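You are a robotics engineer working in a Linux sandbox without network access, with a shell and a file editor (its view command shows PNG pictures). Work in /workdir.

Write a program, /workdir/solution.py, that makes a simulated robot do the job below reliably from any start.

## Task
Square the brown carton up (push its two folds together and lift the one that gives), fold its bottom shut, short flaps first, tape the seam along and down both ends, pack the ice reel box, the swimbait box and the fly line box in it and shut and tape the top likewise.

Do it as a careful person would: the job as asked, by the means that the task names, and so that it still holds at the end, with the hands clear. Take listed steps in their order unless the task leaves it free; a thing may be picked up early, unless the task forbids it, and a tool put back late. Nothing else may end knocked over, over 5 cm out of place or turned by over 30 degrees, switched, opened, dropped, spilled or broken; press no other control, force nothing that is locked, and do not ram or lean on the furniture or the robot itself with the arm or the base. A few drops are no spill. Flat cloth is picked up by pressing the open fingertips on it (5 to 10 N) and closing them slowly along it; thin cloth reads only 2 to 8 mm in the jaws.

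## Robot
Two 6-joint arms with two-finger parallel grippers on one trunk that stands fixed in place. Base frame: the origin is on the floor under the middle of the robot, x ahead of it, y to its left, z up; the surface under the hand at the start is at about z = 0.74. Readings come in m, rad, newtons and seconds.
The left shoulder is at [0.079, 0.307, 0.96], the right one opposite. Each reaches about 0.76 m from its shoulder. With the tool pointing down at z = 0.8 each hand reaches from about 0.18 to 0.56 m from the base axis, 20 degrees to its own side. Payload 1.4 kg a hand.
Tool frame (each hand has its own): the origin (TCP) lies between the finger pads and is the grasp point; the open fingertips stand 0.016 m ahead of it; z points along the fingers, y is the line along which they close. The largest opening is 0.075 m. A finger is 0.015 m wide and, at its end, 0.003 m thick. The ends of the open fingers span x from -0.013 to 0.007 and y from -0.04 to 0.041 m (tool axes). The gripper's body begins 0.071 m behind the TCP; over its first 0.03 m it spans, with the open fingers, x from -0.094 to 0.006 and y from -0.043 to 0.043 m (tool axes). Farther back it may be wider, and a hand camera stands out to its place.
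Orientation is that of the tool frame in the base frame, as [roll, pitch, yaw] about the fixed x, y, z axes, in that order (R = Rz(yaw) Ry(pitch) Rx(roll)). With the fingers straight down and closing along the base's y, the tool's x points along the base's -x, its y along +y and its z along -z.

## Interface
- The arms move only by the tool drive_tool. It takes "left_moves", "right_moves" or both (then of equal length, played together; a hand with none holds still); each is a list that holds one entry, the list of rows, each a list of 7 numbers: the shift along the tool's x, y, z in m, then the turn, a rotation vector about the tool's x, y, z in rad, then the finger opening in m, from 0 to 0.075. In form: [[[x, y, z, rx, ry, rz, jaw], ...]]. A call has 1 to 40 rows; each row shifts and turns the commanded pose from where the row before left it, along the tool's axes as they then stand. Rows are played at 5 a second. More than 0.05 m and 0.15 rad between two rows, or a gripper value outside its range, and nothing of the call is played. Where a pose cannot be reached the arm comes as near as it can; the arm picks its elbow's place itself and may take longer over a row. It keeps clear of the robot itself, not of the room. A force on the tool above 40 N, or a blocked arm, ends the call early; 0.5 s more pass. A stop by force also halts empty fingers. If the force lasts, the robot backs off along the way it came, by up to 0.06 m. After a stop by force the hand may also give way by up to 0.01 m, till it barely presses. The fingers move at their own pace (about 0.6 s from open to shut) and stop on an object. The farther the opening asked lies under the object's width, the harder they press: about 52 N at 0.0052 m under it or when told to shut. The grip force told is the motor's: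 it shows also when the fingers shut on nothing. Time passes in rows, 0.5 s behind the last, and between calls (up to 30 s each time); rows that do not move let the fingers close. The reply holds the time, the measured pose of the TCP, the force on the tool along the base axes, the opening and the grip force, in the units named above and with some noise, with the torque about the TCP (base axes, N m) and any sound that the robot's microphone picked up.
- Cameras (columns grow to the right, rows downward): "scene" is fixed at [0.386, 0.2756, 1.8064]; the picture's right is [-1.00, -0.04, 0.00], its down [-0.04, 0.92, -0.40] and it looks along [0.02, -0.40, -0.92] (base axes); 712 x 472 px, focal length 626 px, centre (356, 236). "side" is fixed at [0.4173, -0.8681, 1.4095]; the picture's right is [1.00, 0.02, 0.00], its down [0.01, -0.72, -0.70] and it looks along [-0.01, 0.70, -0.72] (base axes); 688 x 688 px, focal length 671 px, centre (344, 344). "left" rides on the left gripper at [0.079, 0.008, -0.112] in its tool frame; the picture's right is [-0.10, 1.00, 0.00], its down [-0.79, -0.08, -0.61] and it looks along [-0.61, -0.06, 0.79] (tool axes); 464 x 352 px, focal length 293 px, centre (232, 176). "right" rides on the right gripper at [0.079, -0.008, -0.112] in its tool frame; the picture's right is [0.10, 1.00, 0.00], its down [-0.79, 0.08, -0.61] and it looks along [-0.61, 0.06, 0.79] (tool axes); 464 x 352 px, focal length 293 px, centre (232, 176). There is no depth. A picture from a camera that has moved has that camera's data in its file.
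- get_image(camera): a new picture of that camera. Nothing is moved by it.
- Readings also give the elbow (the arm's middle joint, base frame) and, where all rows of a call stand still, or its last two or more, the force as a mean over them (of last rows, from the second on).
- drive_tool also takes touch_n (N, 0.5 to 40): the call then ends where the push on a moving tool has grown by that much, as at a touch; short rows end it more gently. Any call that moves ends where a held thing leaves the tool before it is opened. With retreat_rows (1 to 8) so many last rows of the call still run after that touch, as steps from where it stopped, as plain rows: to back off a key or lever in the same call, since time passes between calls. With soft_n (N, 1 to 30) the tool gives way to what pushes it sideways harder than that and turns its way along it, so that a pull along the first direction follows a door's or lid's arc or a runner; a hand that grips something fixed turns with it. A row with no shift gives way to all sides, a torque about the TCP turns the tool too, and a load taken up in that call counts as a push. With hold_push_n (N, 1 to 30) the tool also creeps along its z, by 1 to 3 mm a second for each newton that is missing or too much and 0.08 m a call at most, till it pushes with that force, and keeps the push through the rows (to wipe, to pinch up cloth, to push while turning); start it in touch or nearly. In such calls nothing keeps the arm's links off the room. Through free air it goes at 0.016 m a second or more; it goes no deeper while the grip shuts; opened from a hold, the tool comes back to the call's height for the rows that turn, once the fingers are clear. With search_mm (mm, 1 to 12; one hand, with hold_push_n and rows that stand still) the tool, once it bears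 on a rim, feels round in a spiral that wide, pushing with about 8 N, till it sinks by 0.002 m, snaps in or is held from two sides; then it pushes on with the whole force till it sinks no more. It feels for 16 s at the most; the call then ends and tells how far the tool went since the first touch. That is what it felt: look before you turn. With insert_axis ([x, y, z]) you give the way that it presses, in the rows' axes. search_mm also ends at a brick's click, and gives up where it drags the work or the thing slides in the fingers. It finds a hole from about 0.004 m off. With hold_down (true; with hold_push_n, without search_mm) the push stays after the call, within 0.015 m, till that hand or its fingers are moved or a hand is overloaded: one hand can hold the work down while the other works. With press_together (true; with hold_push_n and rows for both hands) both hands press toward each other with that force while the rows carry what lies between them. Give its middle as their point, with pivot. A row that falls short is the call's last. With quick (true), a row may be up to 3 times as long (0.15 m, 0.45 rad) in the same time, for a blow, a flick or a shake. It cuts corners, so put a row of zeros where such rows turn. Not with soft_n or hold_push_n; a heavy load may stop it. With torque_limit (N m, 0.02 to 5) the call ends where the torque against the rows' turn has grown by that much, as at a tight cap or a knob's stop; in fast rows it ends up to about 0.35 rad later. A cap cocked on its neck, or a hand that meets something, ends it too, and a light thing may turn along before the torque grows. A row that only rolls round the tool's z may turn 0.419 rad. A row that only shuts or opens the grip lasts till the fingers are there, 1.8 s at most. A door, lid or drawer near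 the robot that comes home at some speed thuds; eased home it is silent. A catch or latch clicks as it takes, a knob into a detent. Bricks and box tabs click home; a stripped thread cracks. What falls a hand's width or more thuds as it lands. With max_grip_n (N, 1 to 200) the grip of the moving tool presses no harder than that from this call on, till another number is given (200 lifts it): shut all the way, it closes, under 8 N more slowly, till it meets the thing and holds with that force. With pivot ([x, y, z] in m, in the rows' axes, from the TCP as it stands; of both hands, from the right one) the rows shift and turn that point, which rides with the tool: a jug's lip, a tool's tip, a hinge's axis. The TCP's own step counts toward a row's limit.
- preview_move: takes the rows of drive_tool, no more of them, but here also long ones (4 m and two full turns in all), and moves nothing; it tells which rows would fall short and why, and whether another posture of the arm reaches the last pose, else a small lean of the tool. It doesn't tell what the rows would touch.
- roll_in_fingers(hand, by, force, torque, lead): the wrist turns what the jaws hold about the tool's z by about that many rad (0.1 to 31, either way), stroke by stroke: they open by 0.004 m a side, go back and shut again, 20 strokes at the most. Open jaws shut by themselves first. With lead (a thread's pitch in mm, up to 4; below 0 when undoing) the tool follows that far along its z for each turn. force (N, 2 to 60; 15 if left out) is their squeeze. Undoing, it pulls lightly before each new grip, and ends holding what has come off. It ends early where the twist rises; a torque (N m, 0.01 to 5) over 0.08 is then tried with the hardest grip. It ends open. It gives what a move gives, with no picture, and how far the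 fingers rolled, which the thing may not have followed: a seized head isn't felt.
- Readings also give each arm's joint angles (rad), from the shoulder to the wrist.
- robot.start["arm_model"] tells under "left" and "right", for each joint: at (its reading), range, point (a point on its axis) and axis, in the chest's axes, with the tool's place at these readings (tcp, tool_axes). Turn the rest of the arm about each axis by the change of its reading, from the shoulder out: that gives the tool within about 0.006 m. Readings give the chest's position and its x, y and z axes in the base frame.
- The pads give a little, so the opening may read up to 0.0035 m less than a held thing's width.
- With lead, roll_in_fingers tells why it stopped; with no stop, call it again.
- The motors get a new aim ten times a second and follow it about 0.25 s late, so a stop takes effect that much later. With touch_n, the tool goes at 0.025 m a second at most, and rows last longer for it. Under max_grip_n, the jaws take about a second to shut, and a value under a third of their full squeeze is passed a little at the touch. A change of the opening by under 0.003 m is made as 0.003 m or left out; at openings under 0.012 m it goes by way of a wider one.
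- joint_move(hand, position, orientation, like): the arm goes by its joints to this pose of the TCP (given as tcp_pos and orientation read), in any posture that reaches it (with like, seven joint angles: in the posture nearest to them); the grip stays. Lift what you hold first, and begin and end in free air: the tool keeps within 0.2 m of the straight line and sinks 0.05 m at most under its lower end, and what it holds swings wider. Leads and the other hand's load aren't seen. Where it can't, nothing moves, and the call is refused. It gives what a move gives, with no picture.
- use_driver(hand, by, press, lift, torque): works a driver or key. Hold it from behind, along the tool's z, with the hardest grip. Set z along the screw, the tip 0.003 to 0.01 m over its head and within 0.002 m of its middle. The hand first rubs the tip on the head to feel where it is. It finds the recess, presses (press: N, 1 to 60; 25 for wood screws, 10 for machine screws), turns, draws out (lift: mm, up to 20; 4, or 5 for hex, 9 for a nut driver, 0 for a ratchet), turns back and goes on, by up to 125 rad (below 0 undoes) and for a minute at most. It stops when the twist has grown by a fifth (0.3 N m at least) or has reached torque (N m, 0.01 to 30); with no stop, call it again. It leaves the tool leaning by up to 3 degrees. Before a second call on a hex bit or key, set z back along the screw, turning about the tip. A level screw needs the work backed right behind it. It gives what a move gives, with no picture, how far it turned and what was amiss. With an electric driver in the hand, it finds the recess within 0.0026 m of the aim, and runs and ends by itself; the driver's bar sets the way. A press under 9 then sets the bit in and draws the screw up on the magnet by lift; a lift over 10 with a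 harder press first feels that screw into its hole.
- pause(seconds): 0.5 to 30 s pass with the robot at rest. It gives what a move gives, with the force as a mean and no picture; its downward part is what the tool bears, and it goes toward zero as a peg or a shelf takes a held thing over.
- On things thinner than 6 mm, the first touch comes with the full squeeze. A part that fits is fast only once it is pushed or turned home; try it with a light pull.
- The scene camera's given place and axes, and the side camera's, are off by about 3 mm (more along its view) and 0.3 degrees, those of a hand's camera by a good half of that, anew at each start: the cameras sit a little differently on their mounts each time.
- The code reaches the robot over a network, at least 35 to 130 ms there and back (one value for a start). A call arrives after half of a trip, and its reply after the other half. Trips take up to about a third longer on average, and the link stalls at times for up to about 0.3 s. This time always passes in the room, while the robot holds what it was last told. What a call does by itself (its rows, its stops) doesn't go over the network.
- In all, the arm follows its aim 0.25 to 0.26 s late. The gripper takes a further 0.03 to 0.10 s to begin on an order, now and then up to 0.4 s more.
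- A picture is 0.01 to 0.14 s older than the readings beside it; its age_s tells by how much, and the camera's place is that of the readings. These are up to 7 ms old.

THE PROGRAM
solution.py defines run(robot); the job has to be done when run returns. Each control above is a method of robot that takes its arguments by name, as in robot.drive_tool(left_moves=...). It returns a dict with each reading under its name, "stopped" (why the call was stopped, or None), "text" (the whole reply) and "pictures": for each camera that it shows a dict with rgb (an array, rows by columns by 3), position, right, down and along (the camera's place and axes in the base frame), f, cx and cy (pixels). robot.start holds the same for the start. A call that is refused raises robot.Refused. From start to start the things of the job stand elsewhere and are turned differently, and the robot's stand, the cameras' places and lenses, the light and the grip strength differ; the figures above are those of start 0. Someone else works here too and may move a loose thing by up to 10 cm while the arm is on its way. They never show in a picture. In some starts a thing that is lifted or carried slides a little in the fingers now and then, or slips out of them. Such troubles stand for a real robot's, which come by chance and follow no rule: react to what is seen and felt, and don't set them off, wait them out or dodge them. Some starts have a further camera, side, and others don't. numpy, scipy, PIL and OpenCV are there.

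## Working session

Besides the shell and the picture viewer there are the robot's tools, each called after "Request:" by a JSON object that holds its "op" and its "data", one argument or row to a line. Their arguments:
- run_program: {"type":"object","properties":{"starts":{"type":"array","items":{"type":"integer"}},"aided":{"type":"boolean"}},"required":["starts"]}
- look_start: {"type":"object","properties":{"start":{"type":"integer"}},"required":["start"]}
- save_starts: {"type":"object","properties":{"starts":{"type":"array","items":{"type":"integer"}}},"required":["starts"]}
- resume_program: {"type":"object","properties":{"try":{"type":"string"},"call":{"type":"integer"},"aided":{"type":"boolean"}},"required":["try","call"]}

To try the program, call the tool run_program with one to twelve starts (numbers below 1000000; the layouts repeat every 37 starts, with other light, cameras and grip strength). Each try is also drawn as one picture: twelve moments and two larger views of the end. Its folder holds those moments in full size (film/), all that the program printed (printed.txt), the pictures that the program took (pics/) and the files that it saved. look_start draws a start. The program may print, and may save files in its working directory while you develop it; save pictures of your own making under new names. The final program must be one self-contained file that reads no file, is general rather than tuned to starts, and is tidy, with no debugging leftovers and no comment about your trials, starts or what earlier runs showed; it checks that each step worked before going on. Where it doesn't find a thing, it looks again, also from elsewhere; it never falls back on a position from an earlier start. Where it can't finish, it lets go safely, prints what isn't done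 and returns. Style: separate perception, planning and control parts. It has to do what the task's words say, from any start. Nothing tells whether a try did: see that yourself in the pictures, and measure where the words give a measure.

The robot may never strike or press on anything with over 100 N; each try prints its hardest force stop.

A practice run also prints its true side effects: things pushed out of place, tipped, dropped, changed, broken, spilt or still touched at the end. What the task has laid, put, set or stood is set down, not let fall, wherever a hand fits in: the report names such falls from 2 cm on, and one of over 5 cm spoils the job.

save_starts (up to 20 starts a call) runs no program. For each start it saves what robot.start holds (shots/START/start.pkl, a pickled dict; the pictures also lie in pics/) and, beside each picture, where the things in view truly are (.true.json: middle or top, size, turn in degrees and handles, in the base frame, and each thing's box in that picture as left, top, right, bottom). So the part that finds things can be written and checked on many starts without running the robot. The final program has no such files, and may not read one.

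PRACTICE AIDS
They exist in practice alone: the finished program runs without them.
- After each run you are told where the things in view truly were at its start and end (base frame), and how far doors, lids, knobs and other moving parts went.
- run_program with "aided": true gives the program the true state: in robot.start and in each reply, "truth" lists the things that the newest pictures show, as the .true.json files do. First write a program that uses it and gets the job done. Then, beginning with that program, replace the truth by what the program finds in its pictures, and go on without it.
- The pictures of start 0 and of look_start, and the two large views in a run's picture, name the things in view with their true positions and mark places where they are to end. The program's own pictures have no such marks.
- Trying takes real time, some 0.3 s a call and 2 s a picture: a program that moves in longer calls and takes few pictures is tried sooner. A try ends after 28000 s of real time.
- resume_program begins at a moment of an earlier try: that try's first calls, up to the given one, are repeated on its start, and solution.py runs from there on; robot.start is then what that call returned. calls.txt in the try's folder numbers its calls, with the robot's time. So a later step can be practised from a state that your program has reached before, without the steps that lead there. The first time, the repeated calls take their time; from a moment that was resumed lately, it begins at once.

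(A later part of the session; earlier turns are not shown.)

```bash
cd /workdir; cat src/60_rig* src/62_lookout*
```

```text
# ----------------------------------------------------------------------------------------------
# Control: the arms
# ----------------------------------------------------------------------------------------------

ROW_TIME, MOST_ROWS = 0.2, 40


def thinned(start, path, shift, turn):
    """Few of a way's poses, with about this shift or turn between them."""
    poses = np.array([start, *path])
    distance, angle = gap(poses[:-1], poses[1:])
    cost = np.append(0, np.cumsum(np.maximum(np.maximum(distance / shift, angle / turn), 1e-6)))
    places = np.interp(np.linspace(0, cost[-1], int(np.ceil(1.05 * cost[-1])) + 1)[1:], cost, np.arange(len(poses)))
    return [between(poses[k], poses[k + 1], place - k)
            for place, k in zip(places, np.minimum(places.astype(int), len(poses) - 2))]


class Rig:
    """The robot, driven by the true poses of its hands."""

    def __init__(self, robot, scene):
        self.robot, self.scene, self.reading = robot, scene, robot.start
        self.calibration = Calibration(robot.start)
        self.sent = {hand: read_pose(robot.start, hand) for hand in HANDS}
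        self.openings = dict.fromkeys(HANDS, OPEN)
        self.held, self.fallen, self.heard = {}, set(), []
        eyes = [picture["position"] for camera, picture in robot.start["pictures"].items() if camera not in HANDS]
        self.rests = {hand: plan_rest(hand, eyes) for hand in HANDS}

    def at(self, hand):
        return self.calibration.true(hand, read_pose(self.reading, hand))

    def gap(self, hand):
        return self.reading[hand + "_finger_gap"]

    def force(self, hand):
        return np.array(self.reading[hand + "_contact_force"])

    def load(self, hand):
        if hand in self.held:
            name, grip = self.held[hand]
            return self.scene.things[name].load(grip)

    def balls(self, hand):
        return arm_balls(hand, self.at(hand), self.gap(hand), self.load(hand))

    def view(self, camera, picture=None):
        picture = picture or self.robot.get_image(camera=camera)["pictures"][camera]
        return View(camera, picture, self.calibration, [arm_balls(h, self.at(h), self.gap(h)) for h in HANDS])

    def bearing(self, hand, tools):
        """The poses to aim at, so that a heavy load does not pull the hand down from these."""
        name, grip = self.held.get(hand, (None, None))
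        return pressing(hand, tools, GUN_WEIGHT * Z, apply(inverse(grip), GUN_WEIGHT_POINT)) if name == GUN else tools

    def follow(self, paths, speed=0.1, spin=0.6, still=0, **options):
        """Move hands together through equally many poses each. Gives whether a wanted touch has ended the move."""
        aims = {hand: np.concatenate([[self.sent[hand]], self.calibration.read(hand, self.bearing(hand, np.array(path)))])
                for hand, path in paths.items()}
        distance, angle = np.max([gap(path[:-1], path[1:]) for path in aims.values()], axis=0)
        counts = np.ceil(np.maximum(distance / speed, angle / spin) / ROW_TIME - 0.02).astype(int)
        steps = [(k, (n + 1) / count) for k, count in enumerate(counts) for n in range(count)]
        steps += [(len(counts) - 1, 1)] * max(still, not steps)
        for first in range(0, len(steps), MOST_ROWS):
            moves = {}
            for hand, path in aims.items():
                rows = []
                for k, share in steps[first:first + MOST_ROWS]:
                    aim = between(path[k], path[k + 1], share)
                    step, self.sent[hand] = inverse(self.sent[hand]) @ aim, aim
                    rows.append([float(value) for value in (*step[:3, 3], *rotvec_of(step), self.openings[hand])])
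                moves[hand + "_moves"] = [rows]
            trouble = self.call(self.robot.drive_tool, **moves, **options)
            if trouble:
                self.sent.update({hand: read_pose(self.reading, hand) for hand in paths})
                if "touch_n" in options and "touch" in trouble:
                    return True
                raise Mishap(trouble)
        return False

    def call(self, control, **arguments):
        """Gives what has cut the call short, if anything."""
        try:
            self.reading = control(**arguments)
        except self.robot.Refused as refusal:
            return "refused: " + str(refusal)
        lines = self.reading["text"].split("\n")
        self.heard += [line for line in lines if line.startswith("heard")]
        if self.reading["stopped"]:
            self.sent = {hand: read_pose(self.reading, hand) for hand in HANDS}
        for hand, (name, grip) in list(self.held.items()):
            thing, frame = self.scene.things[name], self.at(hand) @ inverse(grip)
            if self.gap(hand) < 0.012:
                self.fallen.add(self.release(hand))
            self.scene.put(at(thing, frame if hand in self.held else thing.resting(frame)))
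        return self.reading["stopped"] or next((line for line in lines if "out of reach" in line), None)

    def release(self, hand):
        """Note that a hand carries its load no longer, and give the load's name."""
        return self.held.pop(hand)[0]

    def play(self, *strokes, **manner):
        return self.follow({stroke.hand: stroke.aims() for stroke in strokes}, **manner)

    def pause(self, seconds):
        self.call(self.robot.pause, seconds=seconds)

    def set_fingers(self, hand, opening, force=200, rows=4):
        self.openings[hand] = opening
        trouble = self.call(self.robot.drive_tool, max_grip_n=force,
                            **{hand + "_moves": [[[0.0] * 6 + [float(opening)]] * rows]})
        if trouble and "left the tool" not in trouble:
            raise Mishap(trouble)

    def rooms(self, hand, opening):
        """The clearances of an arm from each thing, the table and the robot, as a function of its tool's poses."""
        load, other = self.load(hand), self.balls(OTHER[hand])
        scene = self.scene.without(*[name for name, _ in self.held.values()])
        groups = [scene.blocks(*set(scene.things) - {name}) for name in scene.things] + [[TABLE_BLOCK]]
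        groups += [scene.carton.blocks()] if CARTON in scene.things else []

        def rooms(tools):
            balls = arm_balls(hand, tools, opening, load)
            return np.stack([*(clearance(balls, group) for group in groups), own_room(balls), spacing(balls, other) - 0.03], -1)

        return rooms

    def travel(self, hand, goal, opening=None):
        """Take a hand through free air to a pose; the other arm makes way if it has to."""
        opening = self.openings[hand] if opening is None else opening
        self.make_way(hand, [goal])
        rooms = self.rooms(hand, self.gap(hand) if hand in self.held else max(opening, self.gap(hand)))
        path = free_path(hand, self.at(hand), goal, rooms)
        if path is None:
            raise Mishap(f"the {hand} arm finds no free way")
        self.openings[hand] = opening
        speed, spin = (0.16, 0.55) if hand in self.held else (0.24, 0.72)
        self.follow({hand: thinned(self.at(hand), path, speed * ROW_TIME, spin * ROW_TIME)}, speed, spin, still=1)
        distance, angle = gap(self.sent[hand], read_pose(self.reading, hand))
        if hand not in self.held and (distance > 0.004 or angle > 2 * DEG):
            self.sent[hand] = read_pose(self.reading, hand)
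            self.follow({hand: [goal]}, still=1)

    def make_way(self, hand, tools):
        """Draw the other arm back if it is idle and near any of these poses."""
        other = OTHER[hand]
        near = spacing(arm_balls(hand, np.array(tools), OPEN, self.load(hand)), self.balls(other)).min() < 0.06
        if near and other not in self.held and not self.resting(other):
            self.rest(other)

    def resting(self, hand):
        return gap(self.at(hand), self.rests[hand])[0] < 0.03

    def rest(self, *hands):
        for hand in hands:
            if not self.resting(hand):
                self.travel(hand, self.rests[hand])

    def withdraw(self, hand):
        """Back out of whatever the hand has stopped in."""
        if hand not in self.held and self.reading[hand + "_gripper_force"] > 2 and self.gap(hand) > BOARD / 3:
            self.set_fingers(hand, min(self.gap(hand) + 0.025, OPEN))
        if self.rooms(hand, self.gap(hand))(self.at(hand)).min() < 0.02:
            self.follow({hand: [self.at(hand)]}, 0.06)
            scene = self.scene.without(*[name for name, _ in self.held.values()])
            way = plan_withdrawal(scene, hand, self.at(hand), self.gap(hand), self.balls(OTHER[hand]), self.load(hand))
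            self.follow({hand: [way]}, 0.06)


# ----------------------------------------------------------------------------------------------
# Control: taking pictures and keeping the scene up to date
# ----------------------------------------------------------------------------------------------

SEARCH_SPOTS = (("right", 0.43, -0.5), ("left", 0.45, 0.2), ("left", 0.62, 0.1), ("right", 0.45, -0.2),
                ("left", 0.3, 0.1), ("right", 0.3, -0.45), ("left", 0.45, 0.38), ("right", 0.55, -0.62),
                ("right", 0.65, -0.2))
SURE, FAIR, FEW_POINTS, BARE = 0.7, 0.35, 25, 0.05


class Lookout:
    def __init__(self, rig):
        self.rig, self.scene = rig, rig.scene
        self.fixed = [camera for camera in rig.calibration.cameras if camera not in HANDS]

    def views(self, *hands):
        """New pictures from the fixed cameras and from these hands where they are."""
        return [self.rig.view(camera) for camera in self.fixed + list(hands)]

    def look(self, hand, points, **wishes):
        """Take a hand's camera to where it sees the points."""
        rig = self.rig
        rig.travel(hand, plan_look(self.scene, hand, rig.calibration.mounts[hand], rig.at(hand), rig.balls(OTHER[hand]),
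                                   points, **wishes))
        return rig.view(hand)

    def look_over(self, hand, x, y):
        return self.look(hand, np.column_stack(grid(x + vec(-0.12, 0, 0.12), y + vec(-0.13, 0, 0.13), [TABLE])),
                         distance=0.4)

    def survey(self):
        """Calibrate hands and cameras on the flat carton, and find everything."""
        rig, scene = self.rig, self.scene
        scene.put(at(Thing(LEAFLET, {}, [Block(pose((0.8, -0.1, 0.88)), (0.56, 1.0, 0.3))]), pose()))
        views = [rig.view(camera, picture) for camera, picture in rig.reading["pictures"].items()]
        rig.rest(*HANDS)
        views += self.views()
        flat = Carton(frame=lying(upright(TABLE * Z, -SHUT), FLAT))
        for spots in np.array_split(np.arange(len(SEARCH_SPOTS)), 4):
            views += [self.look_over(*SEARCH_SPOTS[k]) for k in spots[:2]]
            rough = [view for view in views if view.camera not in HANDS]
            fits = [refined(rough, guess, TRUNK) for guess in guesses(views, flat, [flat.frame[:3, :3]])]
            scene.put(best_fit(fits).thing)
            for hand in HANDS:
                rig.rest(OTHER[hand])
                earlier = []
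                for _ in range(5):
                    views.append(self.look(hand, scene.carton.hull().rim(0, 0.13), unlike=earlier, distance=0.36))
                    earlier.append(rig.at(hand))
            rig.rest(*HANDS)
            if rig.calibration.fit(views, scene.carton, TRUNK + PLINTHS).share > FAIR:
                break
        else:
            raise Stuck(f"the {CARTON} is nowhere to be seen")
        scene.put(right_way_round(views, scene.carton))
        scene.table = find_table(views)
        del scene.things[LEAFLET]
        for thing in [leaflet(), tape_gun(), *map(item, ITEMS)]:
            scene.put(self.search([thing], [np.eye(3)], views))

    def search(self, shapes, attitudes, views):
        """Find a thing anywhere; where these views don't show it, look from elsewhere."""
        name = shapes[0].name
        for hand, x, y in [(None, 0, 0), ("neither", 0, 0), *SEARCH_SPOTS]:
            if hand == "neither":
                self.rig.rest(*HANDS)
                views = [view for view in views if view.camera in HANDS] + self.views()
            elif hand in self.rig.held:
                continue
            elif hand:
                views = views + [self.look_over(hand, x, y)]
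            fit = best_fit(find(views, shape, attitudes, self.scene.hiding(name)) for shape in shapes)
            if fit.hits >= FEW_POINTS and fit.share >= FAIR * (0.6 if name == LEAFLET else 1):
                return fit.thing
        raise Stuck(f"the {name} is nowhere to be seen")

    def glance(self, name, views, *other_shapes):
        """Correct a thing's pose by these views. Gives False if they show that it is gone."""
        shapes, hiding = [self.scene.things[name], *other_shapes], self.scene.hiding(name)
        fit = best_fit(refined(views, shape, hiding) for shape in shapes)
        if fit.shown < FEW_POINTS:
            return True
        if fit.share < SURE:
            fit = best_fit([fit] + [find(views, shape, [shape.frame[:3, :3]], hiding) for shape in shapes])
        if fit.share >= FAIR:
            self.scene.put(nearest_twin(fit.thing, shapes[0].frame))
        return fit.share >= FAIR

    def locate(self, name, views, *other_shapes):
        """Correct a thing's pose by these views, or find it anew if it is not there."""
        if not self.glance(name, views, *other_shapes):
            self.find_anew(name, views, *other_shapes)
        return self.scene.things[name]

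    def find_anew(self, name, views, *other_shapes):
        thing = self.scene.things[name]
        self.scene.put(nearest_twin(self.search([thing, *other_shapes], resting_attitudes(thing), views), thing.frame))

    def inspect(self, name, hands=None, *other_shapes):
        """Locate a thing with a hand's camera brought to look at it."""
        shapes = (self.scene.things[name], *other_shapes) if other_shapes else ()
        self.glance(name, self.views(), *other_shapes)
        thing = self.scene.things[name]
        points = apply(thing.frame, thing.corners())
        hands = hands or [max(set(HANDS) - set(self.rig.held), key=lambda hand: SIDE[hand] * points[:, 1].mean())]
        return self.locate(name, [self.look(hand, points) for hand in hands] + self.views(), *shapes)

    def inspect_load(self, hand, from_aside=False):
        """Find out how a thing sits in a hand's fingers; from aside, the other hand's camera sees how it is tilted."""
        rig, (name, _), other = self.rig, self.rig.held[hand], OTHER[hand]
        thing, tool, aside = self.scene.things[name], rig.at(hand), []
        if from_aside:
            aside = [self.look(other, apply(thing.frame, thing.solids[0].corners()), distance=0.28,
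                               facing=tool[:3, 1] * np.sign(tool[:3, 1] @ (ARM_BASE[other] - tool[:3, 3])))]
            aside[0].doubt = 0.02
        fit = refined(aside + self.views(hand), thing, self.scene.hiding(name), NARROWING, tool)
        if fit.share < FAIR:
            raise Mishap(f"the {name} has shifted in the fingers")
        self.scene.put(fit.thing)
        rig.held[hand] = name, inverse(fit.thing.frame) @ tool
        return rig.held[hand][1]

    def inspect_flaps(self, hand, flaps, angle=None):
        """Locate the standing carton and read its upper flaps, of which this hand may have folded some to an angle."""
        scene, before = self.scene, self.scene.carton.upper
        angle = before if angle is None else angle
        self.glance(CARTON, self.views(hand), scene.carton.folded(flaps, angle))
        scene.put(scene.carton.changed(upper=before))
        frame = scene.carton.rightward().frame
        points = apply(frame, np.column_stack(grid((-0.11, 0, 0.11), (-0.07, 0.07), [LID])))
        views = [self.look(eye, points, facing=unit(Z - 0.7 * SIDE[eye] * frame[:3, 0]), distance=0.27)
                 for eye in (hand, OTHER[hand]) if eye not in self.rig.held] + self.views()
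        carton = self.locate(CARTON, views, scene.carton.folded(flaps, angle))
        open_to_view = SHORTS + LONGS if carton.upper[list(LONGS)].max() < 20 * DEG else LONGS
        self.read_flaps(views, flaps, [index for index in open_to_view if index not in flaps])

    def read_flaps(self, views, flaps, untouched=()):
        """Read the angles of some upper flaps, and check those of untouched ones. Gives the least of the former."""
        carton, hiding = self.scene.carton, self.scene.hiding(CARTON)
        for index in (*flaps, *untouched):
            carton = with_flap_read(views, carton, index, hiding, 7.0 if index in untouched else 2.0)
        self.scene.put(refined(views, carton, hiding, NARROWING[2:]).thing)
        return self.scene.carton.upper[list(flaps)].min(initial=np.pi)

    def relocate_carton(self, views, closely):
        """Find the carton after a move that was cut short; one that lies may have opened or fallen flat."""
        carton = self.scene.carton
        others = []
        if not carton.stands() and max(*carton.upper, *carton.lower) < 20 * DEG:
            others = [Carton(opened - SHUT, frame=lying(carton.place(), opened)) for opened in (FLAT, 45 * DEG, 85 * DEG)]
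        carton = self.locate(CARTON, views, *others)
        if closely and carton.stands():
            self.inspect_flaps("right", SHORTS + LONGS if carton.upper[list(LONGS)].max() < 20 * DEG else LONGS)
        elif closely:
            self.inspect(CARTON)

    def sees_inside(self, hand, name):
        """Whether a box shows within the open carton, from where the hand is or else from right above."""
        carton, (colour, _) = self.scene.carton, ITEMS[name]
        if not carton.stands() or carton.lower.min() < 80 * DEG:
            return False
        points = apply(carton.frame, np.column_stack(grid(np.arange(-9, 10) / 100, np.arange(-6, 7) / 100, [0])))

        def shows(view):
            view.chroma -= TINT_IN_CARTON
            return np.sum(view.clear_to(points, carton.blocks()) & (sample(view.like(colour), view.project(points)) > 0.5)) > 8

        return shows(self.rig.view(hand)) or any(
            shows(self.look(hand, points[::7], facing=unit(Z + 0.3 * carton.frame[:3, :3] @ side))) for side in SIDES)

    def inspect_tape(self):
        """Whether the long flaps stay shut, and tape lies along the seam and down both ends."""
        carton, views = self.scene.carton, []
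        for hand, end in (("right", X), ("left", -X)):
            points = apply(carton.frame, [ON_END * end + LID * Z, ON_END * end - 0.01 * Z, LID * Z])
            views.append(self.look(hand, points, facing=carton.frame[:3, :3] @ unit(end + 0.6 * Z), distance=0.26))
        views += self.views()
        self.locate(CARTON, views)
        return self.read_flaps(views, LONGS) > 80 * DEG and not np.any(tape_contrasts(views, self.scene.carton) < BARE)
```

```bash
cd /workdir; cat src/10_* src/20_* src/22_* src/25_*
```

```text
import contextlib
import copy
import functools
import itertools

import cv2
import numpy as np
from scipy import ndimage
from scipy.linalg import block_diag
from scipy.spatial import ConvexHull
from scipy.spatial.transform import Rotation

# ----------------------------------------------------------------------------------------------
# Geometry: poses are 4 x 4 matrices in the base frame (or stacks of them), lengths in m, angles in rad
# ----------------------------------------------------------------------------------------------

X, Y, Z = np.eye(3)
DEG = np.pi / 180
HANDS = ("left", "right")
SIDE = {"left": 1.0, "right": -1.0}
OTHER = {"left": "right", "right": "left"}


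def vec(*values):
    return np.array(values, float)


def unit(v):
    return v / np.linalg.norm(v, axis=-1, keepdims=True)


def dot(a, b):
    return np.sum(a * b, axis=-1)


def cross(a, b):
    return a[..., [1, 2, 0]] * b[..., [2, 0, 1]] - a[..., [2, 0, 1]] * b[..., [1, 2, 0]]


def wrap(angle, period=2 * np.pi):
    return (angle + period / 2) % period - period / 2


def swung(first, second, angle):
    """The direction that lies so far from the first toward the second, which is square to it."""
    angle = np.asarray(angle)[..., None]
    return np.cos(angle) * first + np.sin(angle) * second


def heading(direction):
    return np.arctan2(direction[..., 1], direction[..., 0])


def rot(rotvec):
    rotvec = np.asarray(rotvec, float)
    if rotvec.ndim == 1:
        return cv2.Rodrigues(rotvec)[0]
    return Rotation.from_rotvec(rotvec.reshape(-1, 3)).as_matrix().reshape(rotvec.shape + (3,))


def rotvec_of(matrix):
    return Rotation.from_matrix(matrix[:3, :3]).as_rotvec()


def pose(position=(0, 0, 0), axes=np.eye(3)):
    result = np.zeros(np.broadcast_shapes(np.shape(position)[:-1], axes.shape[:-2]) + (4, 4))
    result[..., :3, :3], result[..., :3, 3], result[..., 3, 3] = axes, position, 1
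    return result


def upright(position, yaw):
    return pose(position, rot(np.asarray(yaw)[..., None] * Z))


def inverse(frame):
    axes = np.swapaxes(frame[..., :3, :3], -1, -2)
    return pose(-dot(axes, frame[..., None, :3, 3]), axes)


def apply(frame, points):
    """One point, or rows of points, carried from a frame (or from each of a stack) into its parent."""
    points = np.asarray(points, float)
    origin = frame[..., :3, 3] if points.ndim == 1 else frame[..., None, :3, 3]
    return points @ np.swapaxes(frame[..., :3, :3], -1, -2) + origin


def shifted(frame, by):
    return pose(frame[..., :3, 3] + by, frame[..., :3, :3])


def turned(frame, rotvec, about):
    return pose(about, rot(rotvec)) @ shifted(frame, -np.asarray(about))


def between(first, second, share):
    share = np.asarray(share)[..., None]
    turn = rotvec_of(first[:3, :3].T @ second[:3, :3])
    return pose(first[:3, 3] + share * (second[:3, 3] - first[:3, 3]), first[:3, :3] @ rot(share * turn))


def gap(first, second):
    """Distance and angle between two poses."""
    cosine = (np.sum(first[..., :3, :3] * second[..., :3, :3], axis=(-1, -2)) - 1) / 2
    return np.linalg.norm(second[..., :3, 3] - first[..., :3, 3], axis=-1), np.arccos(np.clip(cosine, -1, 1))


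def tool_axes(along, toward_camera):
    """Tool orientation with the fingers along one direction and the tool's x nearest to another."""
    y = unit(cross(along, toward_camera))
    z = np.broadcast_to(unit(along), y.shape)
    return np.stack([cross(y, z), y, z], axis=-1)


def placed(point, axes, at):
    """The pose with these axes that brings one of its own points to a place."""
    return pose(at - dot(axes, np.asarray(point)[..., None, :]), axes)


def grid(*ranges):
    """All combinations of the values, as one flat array for each range."""
    return [values.ravel() for values in np.meshgrid(*ranges, indexing="ij")]


# ----------------------------------------------------------------------------------------------
# The arm's kinematics
# ----------------------------------------------------------------------------------------------

ARM_BASE = {"left": vec(0.06, 0.3, 0.96), "right": vec(0.06, -0.3, 0.96)}
SHOULDER_OFFSET, UPPER_ARM, FOREARM, FOREARM_BEND, WRIST_LINK = 0.02, 0.264, 0.2522, 0.2403, 0.074
WRIST_IN_TOOL = vec(-0.044, 0, -0.1663)
TIP = vec(-0.003, 0, 0.016)
JOINT_LOW = vec(-2.58, -1.535, 0.30, -1.535, -1.535, -2.059)
JOINT_HIGH = vec(2.58, 2.059, 3.054, 1.535, 1.535, 2.059)
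SERVO_GIVE = 1 / vec(320, 400, 300, 15, 15, 15)
LINK_GIVE = vec(1.5, 1.7, 0.7, 8, 8, 8) / 1000
LINK_MASSES = vec(1.0, 1.0, 0.35, 0.35, 0.6)
# The pose of each arm's base and the angles of its joints, beside what the readings take them for; set by the calibration.
ARM_ERRORS = dict.fromkeys(HANDS, (np.eye(4), np.zeros(6)))


def arm_posture(hand, tool):
    """Joint angles (yaw, shoulder, elbow, wrist pitch, wrist yaw, roll) and the arm's corner points."""
    centre = apply(tool, WRIST_IN_TOOL)
    yaw = heading(centre - ARM_BASE[hand])
    out = swung(X, Y, yaw)
    along = tool[..., :3, 2]
    pitch = np.arctan2(dot(along, out), along[..., 2]) % (2 * np.pi)
    link, axis = swung(Z, out, pitch), swung(Z, out, pitch - np.pi / 2)
    wrist_yaw = np.arctan2(dot(cross(link, along), axis), dot(link, along))
    roll = np.arctan2(dot(tool[..., :3, 1], axis), -dot(tool[..., :3, 0], axis))
    shoulder = ARM_BASE[hand] + SHOULDER_OFFSET * out
    wrist = centre - WRIST_LINK * link
    span = wrist - shoulder
    cosine = (dot(span, span) - UPPER_ARM ** 2 - FOREARM ** 2) / (2 * UPPER_ARM * FOREARM)
    bend = np.arccos(np.clip(cosine, -1, 1))
    lift = np.arctan2(dot(span, out), span[..., 2]) - np.arctan2(FOREARM * np.sin(bend),
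                                                                 UPPER_ARM + FOREARM * np.cos(bend))
    elbow = shoulder + UPPER_ARM * swung(Z, out, lift)
    bend = bend + FOREARM_BEND
    joints = [yaw, lift, bend - 2 * np.maximum(cosine - 1, 0), pitch - lift - bend, wrist_yaw, roll]
    return np.stack(joints, axis=-1), (shoulder, elbow, wrist, centre)


def reach_margin(hand, tool):
    """How far the nearest joint is from its end; below zero where the pose is out of reach."""
    base, offsets = ARM_ERRORS[hand]
    joints = arm_posture(hand, inverse(base) @ tool)[0] - offsets
    return np.minimum(joints - JOINT_LOW, JOINT_HIGH - joints).min(axis=-1)


def arm_forward(hand, joints):
    """Tool pose for these joint angles, with a point on each joint's axis and the axes."""
    yaw, lift, bend, wrist_pitch, wrist_yaw, roll = np.moveaxis(joints, -1, 0)
    out = swung(X, Y, yaw)
    across = cross(Z, out)
    pitch = lift + bend + wrist_pitch
    link, axis = swung(Z, out, pitch), swung(Z, out, pitch - np.pi / 2)
    shoulder = ARM_BASE[hand] + SHOULDER_OFFSET * out
    elbow = shoulder + UPPER_ARM * swung(Z, out, lift)
    wrist = elbow + FOREARM * swung(Z, out, lift + bend - FOREARM_BEND)
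    centre = wrist + WRIST_LINK * link
    along = swung(link, cross(axis, link), wrist_yaw)
    axes = tool_axes(along, swung(-axis, cross(axis, along), roll))
    points = np.stack([shoulder - SHOULDER_OFFSET * out, shoulder, elbow, wrist, centre, centre], axis=-2)
    turns = np.stack([Z + 0 * out, across, across, across, axis, along], axis=-2)
    return placed(WRIST_IN_TOOL, axes, centre), points, turns


def joint_torques(hand, tool, force, point=TIP):
    _, points, turns = arm_forward(hand, arm_posture(hand, tool)[0])
    return dot(cross(turns, apply(tool, point)[..., None, :] - points), np.asarray(force)[..., None, :])


def bent(hand, tool, change):
    """The tool's pose after small changes of the joint angles."""
    return arm_forward(hand, arm_posture(hand, tool)[0] + change)[0]


def pressing(hand, tool, force, point=TIP):
    """The pose to command so that the soft arm holds the tool here while its point pushes with a force."""
    return bent(hand, tool, joint_torques(hand, tool, force, point) * (SERVO_GIVE + LINK_GIVE))


def sag(hand, tool):
    """How far the arm's own weight bends each joint, unseen by the motors."""
    _, points, turns = arm_forward(hand, arm_posture(hand, tool)[0])
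    shoulder, elbow, wrist, centre = np.moveaxis(points, -2, 0)[1:5]
    middles = [(shoulder + elbow) / 2, (elbow + wrist) / 2, 0.3 * wrist + 0.7 * centre, centre,
               apply(tool, (-0.044, 0, -0.09))]
    torques = sum(-9.81 * mass * cross(turns, middle[..., None, :] - points)[..., 2] * (np.arange(6) < link + 2)
                  for link, (mass, middle) in enumerate(zip(LINK_MASSES, middles)))
    return torques * LINK_GIVE


# ----------------------------------------------------------------------------------------------
# Shapes of the things. A carton's frame lies amid its walls, x along the seam, z toward the end at work
# ----------------------------------------------------------------------------------------------

TABLE = 0.74
BOARD, FLAP = 0.0035, 0.0764
INSIDE, OUTSIDE = vec(0.22, 0.15), vec(0.227, 0.157, 0.101)
SIDES = (X, -X, Y, -Y)
SHORTS, LONGS = (0, 1), (2, 3)
SHUT = np.pi / 2
LID = 0.0524
FLAT = 2 * DEG
CARTON, GUN, LEAFLET = "brown carton", "tape gun", "leaflet"
ITEMS = {"ice reel box": ("blue", (0.085, 0.056, 0.04)),
         "fly line box": ("yellow", (0.09, 0.052, 0.035)),
         "swimbait box": ("green", (0.125, 0.045, 0.03))}
HANDLE, ROLL, ROLLER = vec(-0.091, -0.017, 0), vec(0.036, 0.0085, 0), vec(0.1415, -0.0505, 0)
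ROLLER_RADIUS, GUN_WEIGHT, GUN_WEIGHT_POINT = 0.012, 4.0, vec(0.02, 0, 0)
GUN_ON_EDGE = [rot(-SHUT * X) @ rot(-21 * DEG * Z), rot(SHUT * X) @ rot(7 * DEG * Z)]
CORNERS = np.column_stack(grid(*[[-1, 1]] * 3))


class Block:
    """A box."""

    def __init__(self, frame, size):
        self.frame, self.half = frame, np.asarray(size, float) / 2

    def corners(self):
        return apply(self.frame, CORNERS * self.half)

    def local(self, points):
        return (points - self.frame[:3, 3]) @ self.frame[:3, :3]

    def distance(self, points):
        beyond = np.abs(self.local(points)) - self.half
        outside = np.maximum(beyond, 0)
        return np.sqrt(dot(outside, outside)) + np.minimum(beyond.max(axis=-1), 0)

    def hides(self, eye, points):
        """Whether the box lies between the eye and each point."""
        start, way = self.local(eye), self.local(points) - self.local(eye) + 1e-12
        first, second = (-self.half - start) / way, (self.half - start) / way
        enters, leaves = np.minimum(first, second).max(axis=-1), np.maximum(first, second).min(axis=-1)
        return (enters < leaves) & (enters < 1) & (leaves > 0)

    def balls(self, pitch=0.04):
        """Balls that fill the box."""
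        radius = min(self.half.min(), pitch / 2)
        ticks = [np.linspace(radius - h, h - radius, int(np.ceil(2 * (h - radius) / pitch)) + 1) for h in self.half]
        points = np.column_stack(grid(*ticks))
        return np.column_stack([apply(self.frame, points), np.full(len(points), radius)])

    def rim(self, inset, pitch):
        """Points a little within the box's edges."""
        half = np.maximum(self.half - inset, 0)
        points = np.column_stack(grid(*[np.linspace(-h, h, int(np.ceil(2 * h / pitch)) + 1) for h in half]))
        return apply(self.frame, points[np.isclose(np.abs(points), half).sum(axis=1) >= 2])


def moved(frame, blocks, grown=0.0):
    return [Block(frame @ block.frame, 2 * (block.half + grown)) for block in blocks]


def disc(middle, radius, height, strips=6):
    size = 2 * radius * np.cos(np.pi / 2 / strips), 2 * radius * np.sin(np.pi / 2 / strips), height
    return [Block(upright(middle, np.pi * k / strips), size) for k in range(strips)]


def crease(side):
    """The middle of the upper crease of the wall that faces this way."""
    return side * (np.append(INSIDE, 0) + BOARD) / 2 + Z * (0.0467 if side[0] else 0.0506)


def span(side):
    return INSIDE[1] if side[0] else INSIDE[0]


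def wall(side):
    return Block(pose(crease(side) * (1, 1, 0), np.column_stack([Z, cross(side, Z), side])),
                 (2 * crease(side)[2], span(side), BOARD))


def flap(side, angle, end=1):
    """A flap of the upper (1) or lower (-1) end; its x runs out from the crease and its z faces outward."""
    out, face = swung(end * Z, -side, angle), swung(side, end * Z, angle)
    return Block(pose(crease(side) * (1, 1, end) + out * FLAP / 2, np.column_stack([out, cross(face, out), face])),
                 (FLAP, span(side) - 2 * BOARD, BOARD))


def lying(place, opened):
    """The frame of a carton that lies on a long wall at this place, whose x runs to the fold that lifts."""
    height = BOARD + INSIDE[1] / 2 * np.sin(opened)
    return place @ pose(height * Z + INSIDE[1] / 2 * np.cos(opened) * X, np.column_stack([X, Z, -Y]))


class Thing:
    """Something on the table: coloured parts to know it by, screens that may hide these, solid blocks, and a pose."""

    screens = ()

    def __init__(self, name, parts, solids, screens=()):
        self.name, self.parts, self.solids, self.screens = name, parts, solids, screens
        self.frame = None

    def blocks(self, grown=0.0):
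        return [] if self.frame is None else moved(self.frame, self.solids, grown)

    def corners(self):
        return np.vstack([block.corners() for block in self.solids])

    def load(self, grip):
        """The thing as balls in the frame of the tool that holds it so."""
        return np.vstack([block.balls(0.03) for block in moved(inverse(grip), self.solids)])

    def resting(self, frames):
        """These poses, raised or lowered onto the table."""
        return shifted(frames, (TABLE - apply(frames, self.corners())[..., 2].min(axis=-1))[..., None] * Z)


class Carton(Thing):
    """Four walls that may lean, with flaps at both ends; their angles are in the order of SIDES."""

    def __init__(self, lean=FLAT - SHUT, upper=(0, 0, 0, 0), lower=(0, 0, 0, 0), frame=None):
        self.lean, self.upper, self.lower = lean, vec(*upper), vec(*lower)
        hinge = -INSIDE[1] / 2 * Y
        skew = INSIDE[1] * (swung(Y, -X, lean) - Y)
        self.seats = [shifted(turned(pose(), lean * Z, hinge + side * INSIDE[0] / 2), -skew / 2) if side[0]
                      else pose(skew * side[1] / 2) for side in SIDES]
        solids = [moved(seat, [wall(side), flap(side, high), flap(side, low, -1)])
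                  for seat, side, high, low in zip(self.seats, SIDES, upper, lower)]
        super().__init__(CARTON, {"card": sum(solids, [])}, sum(solids, []))
        self.frame = frame

    def changed(self, **changes):
        return Carton(**{"lean": self.lean, "upper": self.upper, "lower": self.lower, "frame": self.frame, **changes})

    def folded(self, flaps, angle):
        return self.changed(upper=np.where(np.isin(range(4), flaps), angle, self.upper))

    def seat(self, index):
        """The frame in which one wall and its flaps lie as they would in a square carton."""
        return self.frame @ self.seats[index]

    def without_flap(self, index):
        return [block for k, block in enumerate(self.blocks()) if k != 3 * index + 1]

    def hull(self):
        low, high = self.corners().min(axis=0), self.corners().max(axis=0)
        return Block(self.frame @ pose((low + high) / 2), high - low)

    def place(self):
        """Where the lower wall of a lying carton is."""
        return self.frame @ inverse(lying(pose(), self.lean + SHUT))

    def is_flat(self):
        return self.lean < 2 * FLAT - SHUT

    def stands(self):
        return self.frame[2, 2] > 0.7

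    def half_turned(self):
        """The same carton, described with its x and y reversed."""
        order = [1, 0, 3, 2]
        return Carton(self.lean, self.upper[order], self.lower[order], self.frame @ pose(axes=rot(np.pi * Z)))

    def rightward(self):
        """The same carton, described with its x toward the robot's right."""
        return self.half_turned() if self.frame[1, 0] > 0 else self

    def like(self, frame):
        """The same carton, described so that it rests as at this pose and is turned least from it."""
        return min(self, self.half_turned(), key=lambda twin: gap(twin.frame, frame)[1] - 4 * twin.frame[2, :3] @ frame[2, :3])

    def other_end(self):
        """The same carton, described with the other end as the one at work."""
        order = [0, 1, 3, 2]
        return Carton(-self.lean, self.lower[order], self.upper[order], self.frame @ pose(axes=rot(np.pi * X)))


def item(name):
    colour, size = ITEMS[name]
    return Thing(name, {colour: [Block(pose(), size)]}, [Block(pose(), size)])


def tape_gun():
    """Its x runs from the handle to the nose; it lies on its steel plate, with z up."""
    handle = Block(pose(HANDLE), (0.125, 0.022, 0.032))
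    nose = Block(pose((0.1215, -0.035, 0)), (0.064, 0.055, 0.058))
    return Thing(GUN, {"red": [handle] + disc(ROLL + 0.0225 * Z, 0.0375, 0.003)},
                 [handle, nose] + disc(ROLL, 0.054, 0.058, strips=3), disc(ROLL - 0.004 * Z, 0.052, 0.044, strips=3))


def leaflet():
    """A board that leans back from its lower edge, with a stand behind it."""
    up = swung(Z, X, 24 * DEG)
    board = Block(pose(0.1475 * up, np.column_stack([up, Y, cross(up, Y)])), (0.295, 0.42, 0.002))
    return Thing(LEAFLET, {"paper": [board]}, [board, Block(pose((0.145, 0, 0.1)), (0.11, 0.42, 0.2))])


# ----------------------------------------------------------------------------------------------
# The robot's shape and its clearance. Arms are sets of balls, obstacles are blocks
# ----------------------------------------------------------------------------------------------

OPEN = 0.075
FINGER_BALLS = np.array(
    [(x, 0.002, 0.012, 0.004) for x in (-0.009, 0.001)]
    + [(x, 0.003, -0.002, 0.005) for x in (-0.018, -0.008, 0.001)]
    + [(x, 0.005, -0.02, 0.007) for x in (-0.031, -0.016, -0.001)]
    + [(x, 0.008, -0.04, 0.009) for x in (-0.05, -0.027, -0.004)]
    + [(x, 0.011, -0.064, 0.012) for x in (-0.09, -0.062, -0.034, -0.006)])
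PALM_BALLS = np.array(
    [(x, y, -0.083, 0.016) for x in (-0.082, -0.044, -0.008) for y in (-0.03, 0, 0.03)]
    + [(-0.044, 0, -0.11, 0.031), (-0.044, 0, -0.14, 0.031), (-0.085, 0, -0.11, 0.018)]
    + [(x, 0, -0.123, 0.009) for x in (0, 0.02, 0.04, 0.06)] + [(0.085, 0, -0.123, 0.018)])
LINK_RADII = vec(0.036, 0.036, 0.045, 0.04, 0.04, 0.04, 0.04, 0.05, 0.04, 0.04, 0.04, 0.05)
LIMB_ENDS = (15, 30, 39, 42, 47, 49, 55, 59)
FINGERS, PALM, LINKS, UPPER_LINK = slice(0, 30), slice(30, 47), slice(47, 59), slice(55, 59)
TABLE_BLOCK = Block(pose((0.6, 0, TABLE - 0.25)), (1.0, 2.4, 0.5))
TRUNK = [Block(pose((0, 0, 0.83)), (0.32, 0.88, 0.07)), Block(pose((-0.02, 0, 1.3)), (0.09, 0.09, 1.0))]
PLINTHS = [Block(pose(base - 0.06 * Z), (0.09, 0.09, 0.1)) for base in ARM_BASE.values()]


def with_radii(points, radii):
    return np.concatenate([points, np.broadcast_to(radii[:, None], points.shape[:-1] + (1,))], axis=-1)


def moved_balls(frame, balls):
    return with_radii(apply(frame, balls[:, :3]), balls[:, 3])


def arm_balls(hand, tool, opening, load=None):
    """Fingers, palm, links and, last, what the hand carries."""
    finger = FINGER_BALLS + (0, opening / 2, 0, 0)
    joints, (shoulder, elbow, wrist, centre) = arm_posture(hand, tool)
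    motor = centre + 0.035 * swung(Z, swung(X, Y, joints[..., 0]), joints[..., 1:4].sum(axis=-1) - np.pi / 2)
    links = [centre, motor] + [wrist + share * (elbow - wrist) for share in np.linspace(0, 1, 6)]
    links += [elbow + share * (shoulder - elbow) for share in (0.25, 0.5, 0.75, 1)]
    balls = [moved_balls(tool, np.vstack([finger, finger * (1, -1, 1, 1), PALM_BALLS])),
             with_radii(np.stack(links, axis=-2), LINK_RADII)]
    return np.concatenate(balls + ([] if load is None else [moved_balls(tool, load)]), axis=-2)


def clearance(balls, blocks):
    gaps = [(block.distance(balls[..., :3]) - balls[..., 3]).min(axis=-1) for block in blocks]
    return np.min(gaps, axis=0) if gaps else np.ones(balls.shape[:-2])


def spacing(first, second):
    """Smallest gap between two sets of balls."""
    a, b = first[..., :3], second[..., :3]
    squares = dot(a, a)[..., None] + dot(b, b)[..., None, :] - 2 * a @ np.swapaxes(b, -1, -2)
    return (np.sqrt(np.abs(squares)) - first[..., 3, None] - second[..., None, :, 3]).min(axis=(-1, -2))


def own_room(balls):
    """How far an arm and its load stay from the robot's body and from the arm's own upper part."""
    outer = np.delete(balls, np.arange(LINKS.start, LINKS.stop), axis=-2)
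    return np.min([clearance(balls, TRUNK) - 0.004, clearance(outer, PLINTHS) - 0.015,
                   spacing(outer, balls[..., UPPER_LINK, :]) - 0.02], axis=0)


def joint_line(start, end, step=0.04):
    count = int(np.ceil(np.abs((end - start) * (1, 1, 1, 0.6, 0.5, 0.4)).max() / step)) + 1
    return np.linspace(start, end, count + 1)[1:]


def shortened(hand, line, is_open, random, rounds=150):
    """A way by the joints with its detours cut, a few joints at a time."""
    def length(joints):
        tools = arm_forward(hand, joints)[0]
        distance, angle = gap(tools[:-1], tools[1:])
        return np.sum(distance * (1 + 10 * np.maximum(tools[1:, 2, 3] - 1.05, 0)) + 0.1 * angle)

    for _ in range(rounds):
        first, last = np.sort(random.choice(len(line), 2, replace=False))
        part = line[first:last + 1]
        trial = part + random.choice([0, 0.4, 1], 6) * (np.linspace(part[0], part[-1], len(part)) - part)
        if length(trial) < length(part) - 0.002 and is_open(trial):
            line[first:last + 1] = trial
    return line


def free_path(hand, start, goal, rooms, wanted=0.025, attempts=1500):
    """Tool poses along a way by the joints that keeps all of rooms(tools) over the wanted clearance, or None.

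    Close to either end the way may be as tight as that end is.
    """
    low, high = JOINT_LOW + ARM_ERRORS[hand][1], JOINT_HIGH + ARM_ERRORS[hand][1]
    ends = [np.clip(arm_posture(hand, tool)[0], low + 0.02, high - 0.02) for tool in (start, goal)]
    tight = [(tool, rooms(tool)) for tool in (start, goal)]

    def is_open(line):
        tools = arm_forward(hand, line)[0]
        need = np.min([least + 0.25 * np.maximum(gap(tools, end)[0] - 0.03, -0.008)[:, None] for end, least in tight], axis=0)
        ahead = dot(apply(tools, WRIST_IN_TOOL) - ARM_BASE[hand], swung(X, Y, line[:, 0]))
        return ahead.min() > 0.08 and np.all(rooms(tools) >= np.minimum(need, wanted))

    if is_open(joint_line(*ends)):
        return [*arm_forward(hand, joint_line(*ends))[0], goal]
    random, trees = np.random.default_rng(0), [[[end]] for end in ends]
    for attempt in range(attempts):
        grown, other = trees[attempt % 2], trees[1 - attempt % 2]
        branch = grown[random.integers(len(grown))]
        step = random.normal(size=6) * (0.5, 0.5, 0.5, 1, 1, 1) - (0, 0.3, 0.2, 0, 0, 0)
        joints = np.clip(branch[-1] + step * random.choice([0.1, 0.3, 0.6]), low + 0.1, high - 0.1)
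        if is_open(joint_line(branch[-1], joints)):
            grown.append(branch + [joints])
            for twig in sorted(other, key=lambda b: np.linalg.norm(b[-1] - joints))[:2]:
                if is_open(joint_line(joints, twig[-1])):
                    way = (grown[-1] + twig[::-1])[::1 - 2 * (attempt % 2)]
                    line = np.vstack([way[0], *map(joint_line, way, way[1:])])
                    return [*arm_forward(hand, shortened(hand, line, is_open, random)[1:])[0], goal]
    return None
```

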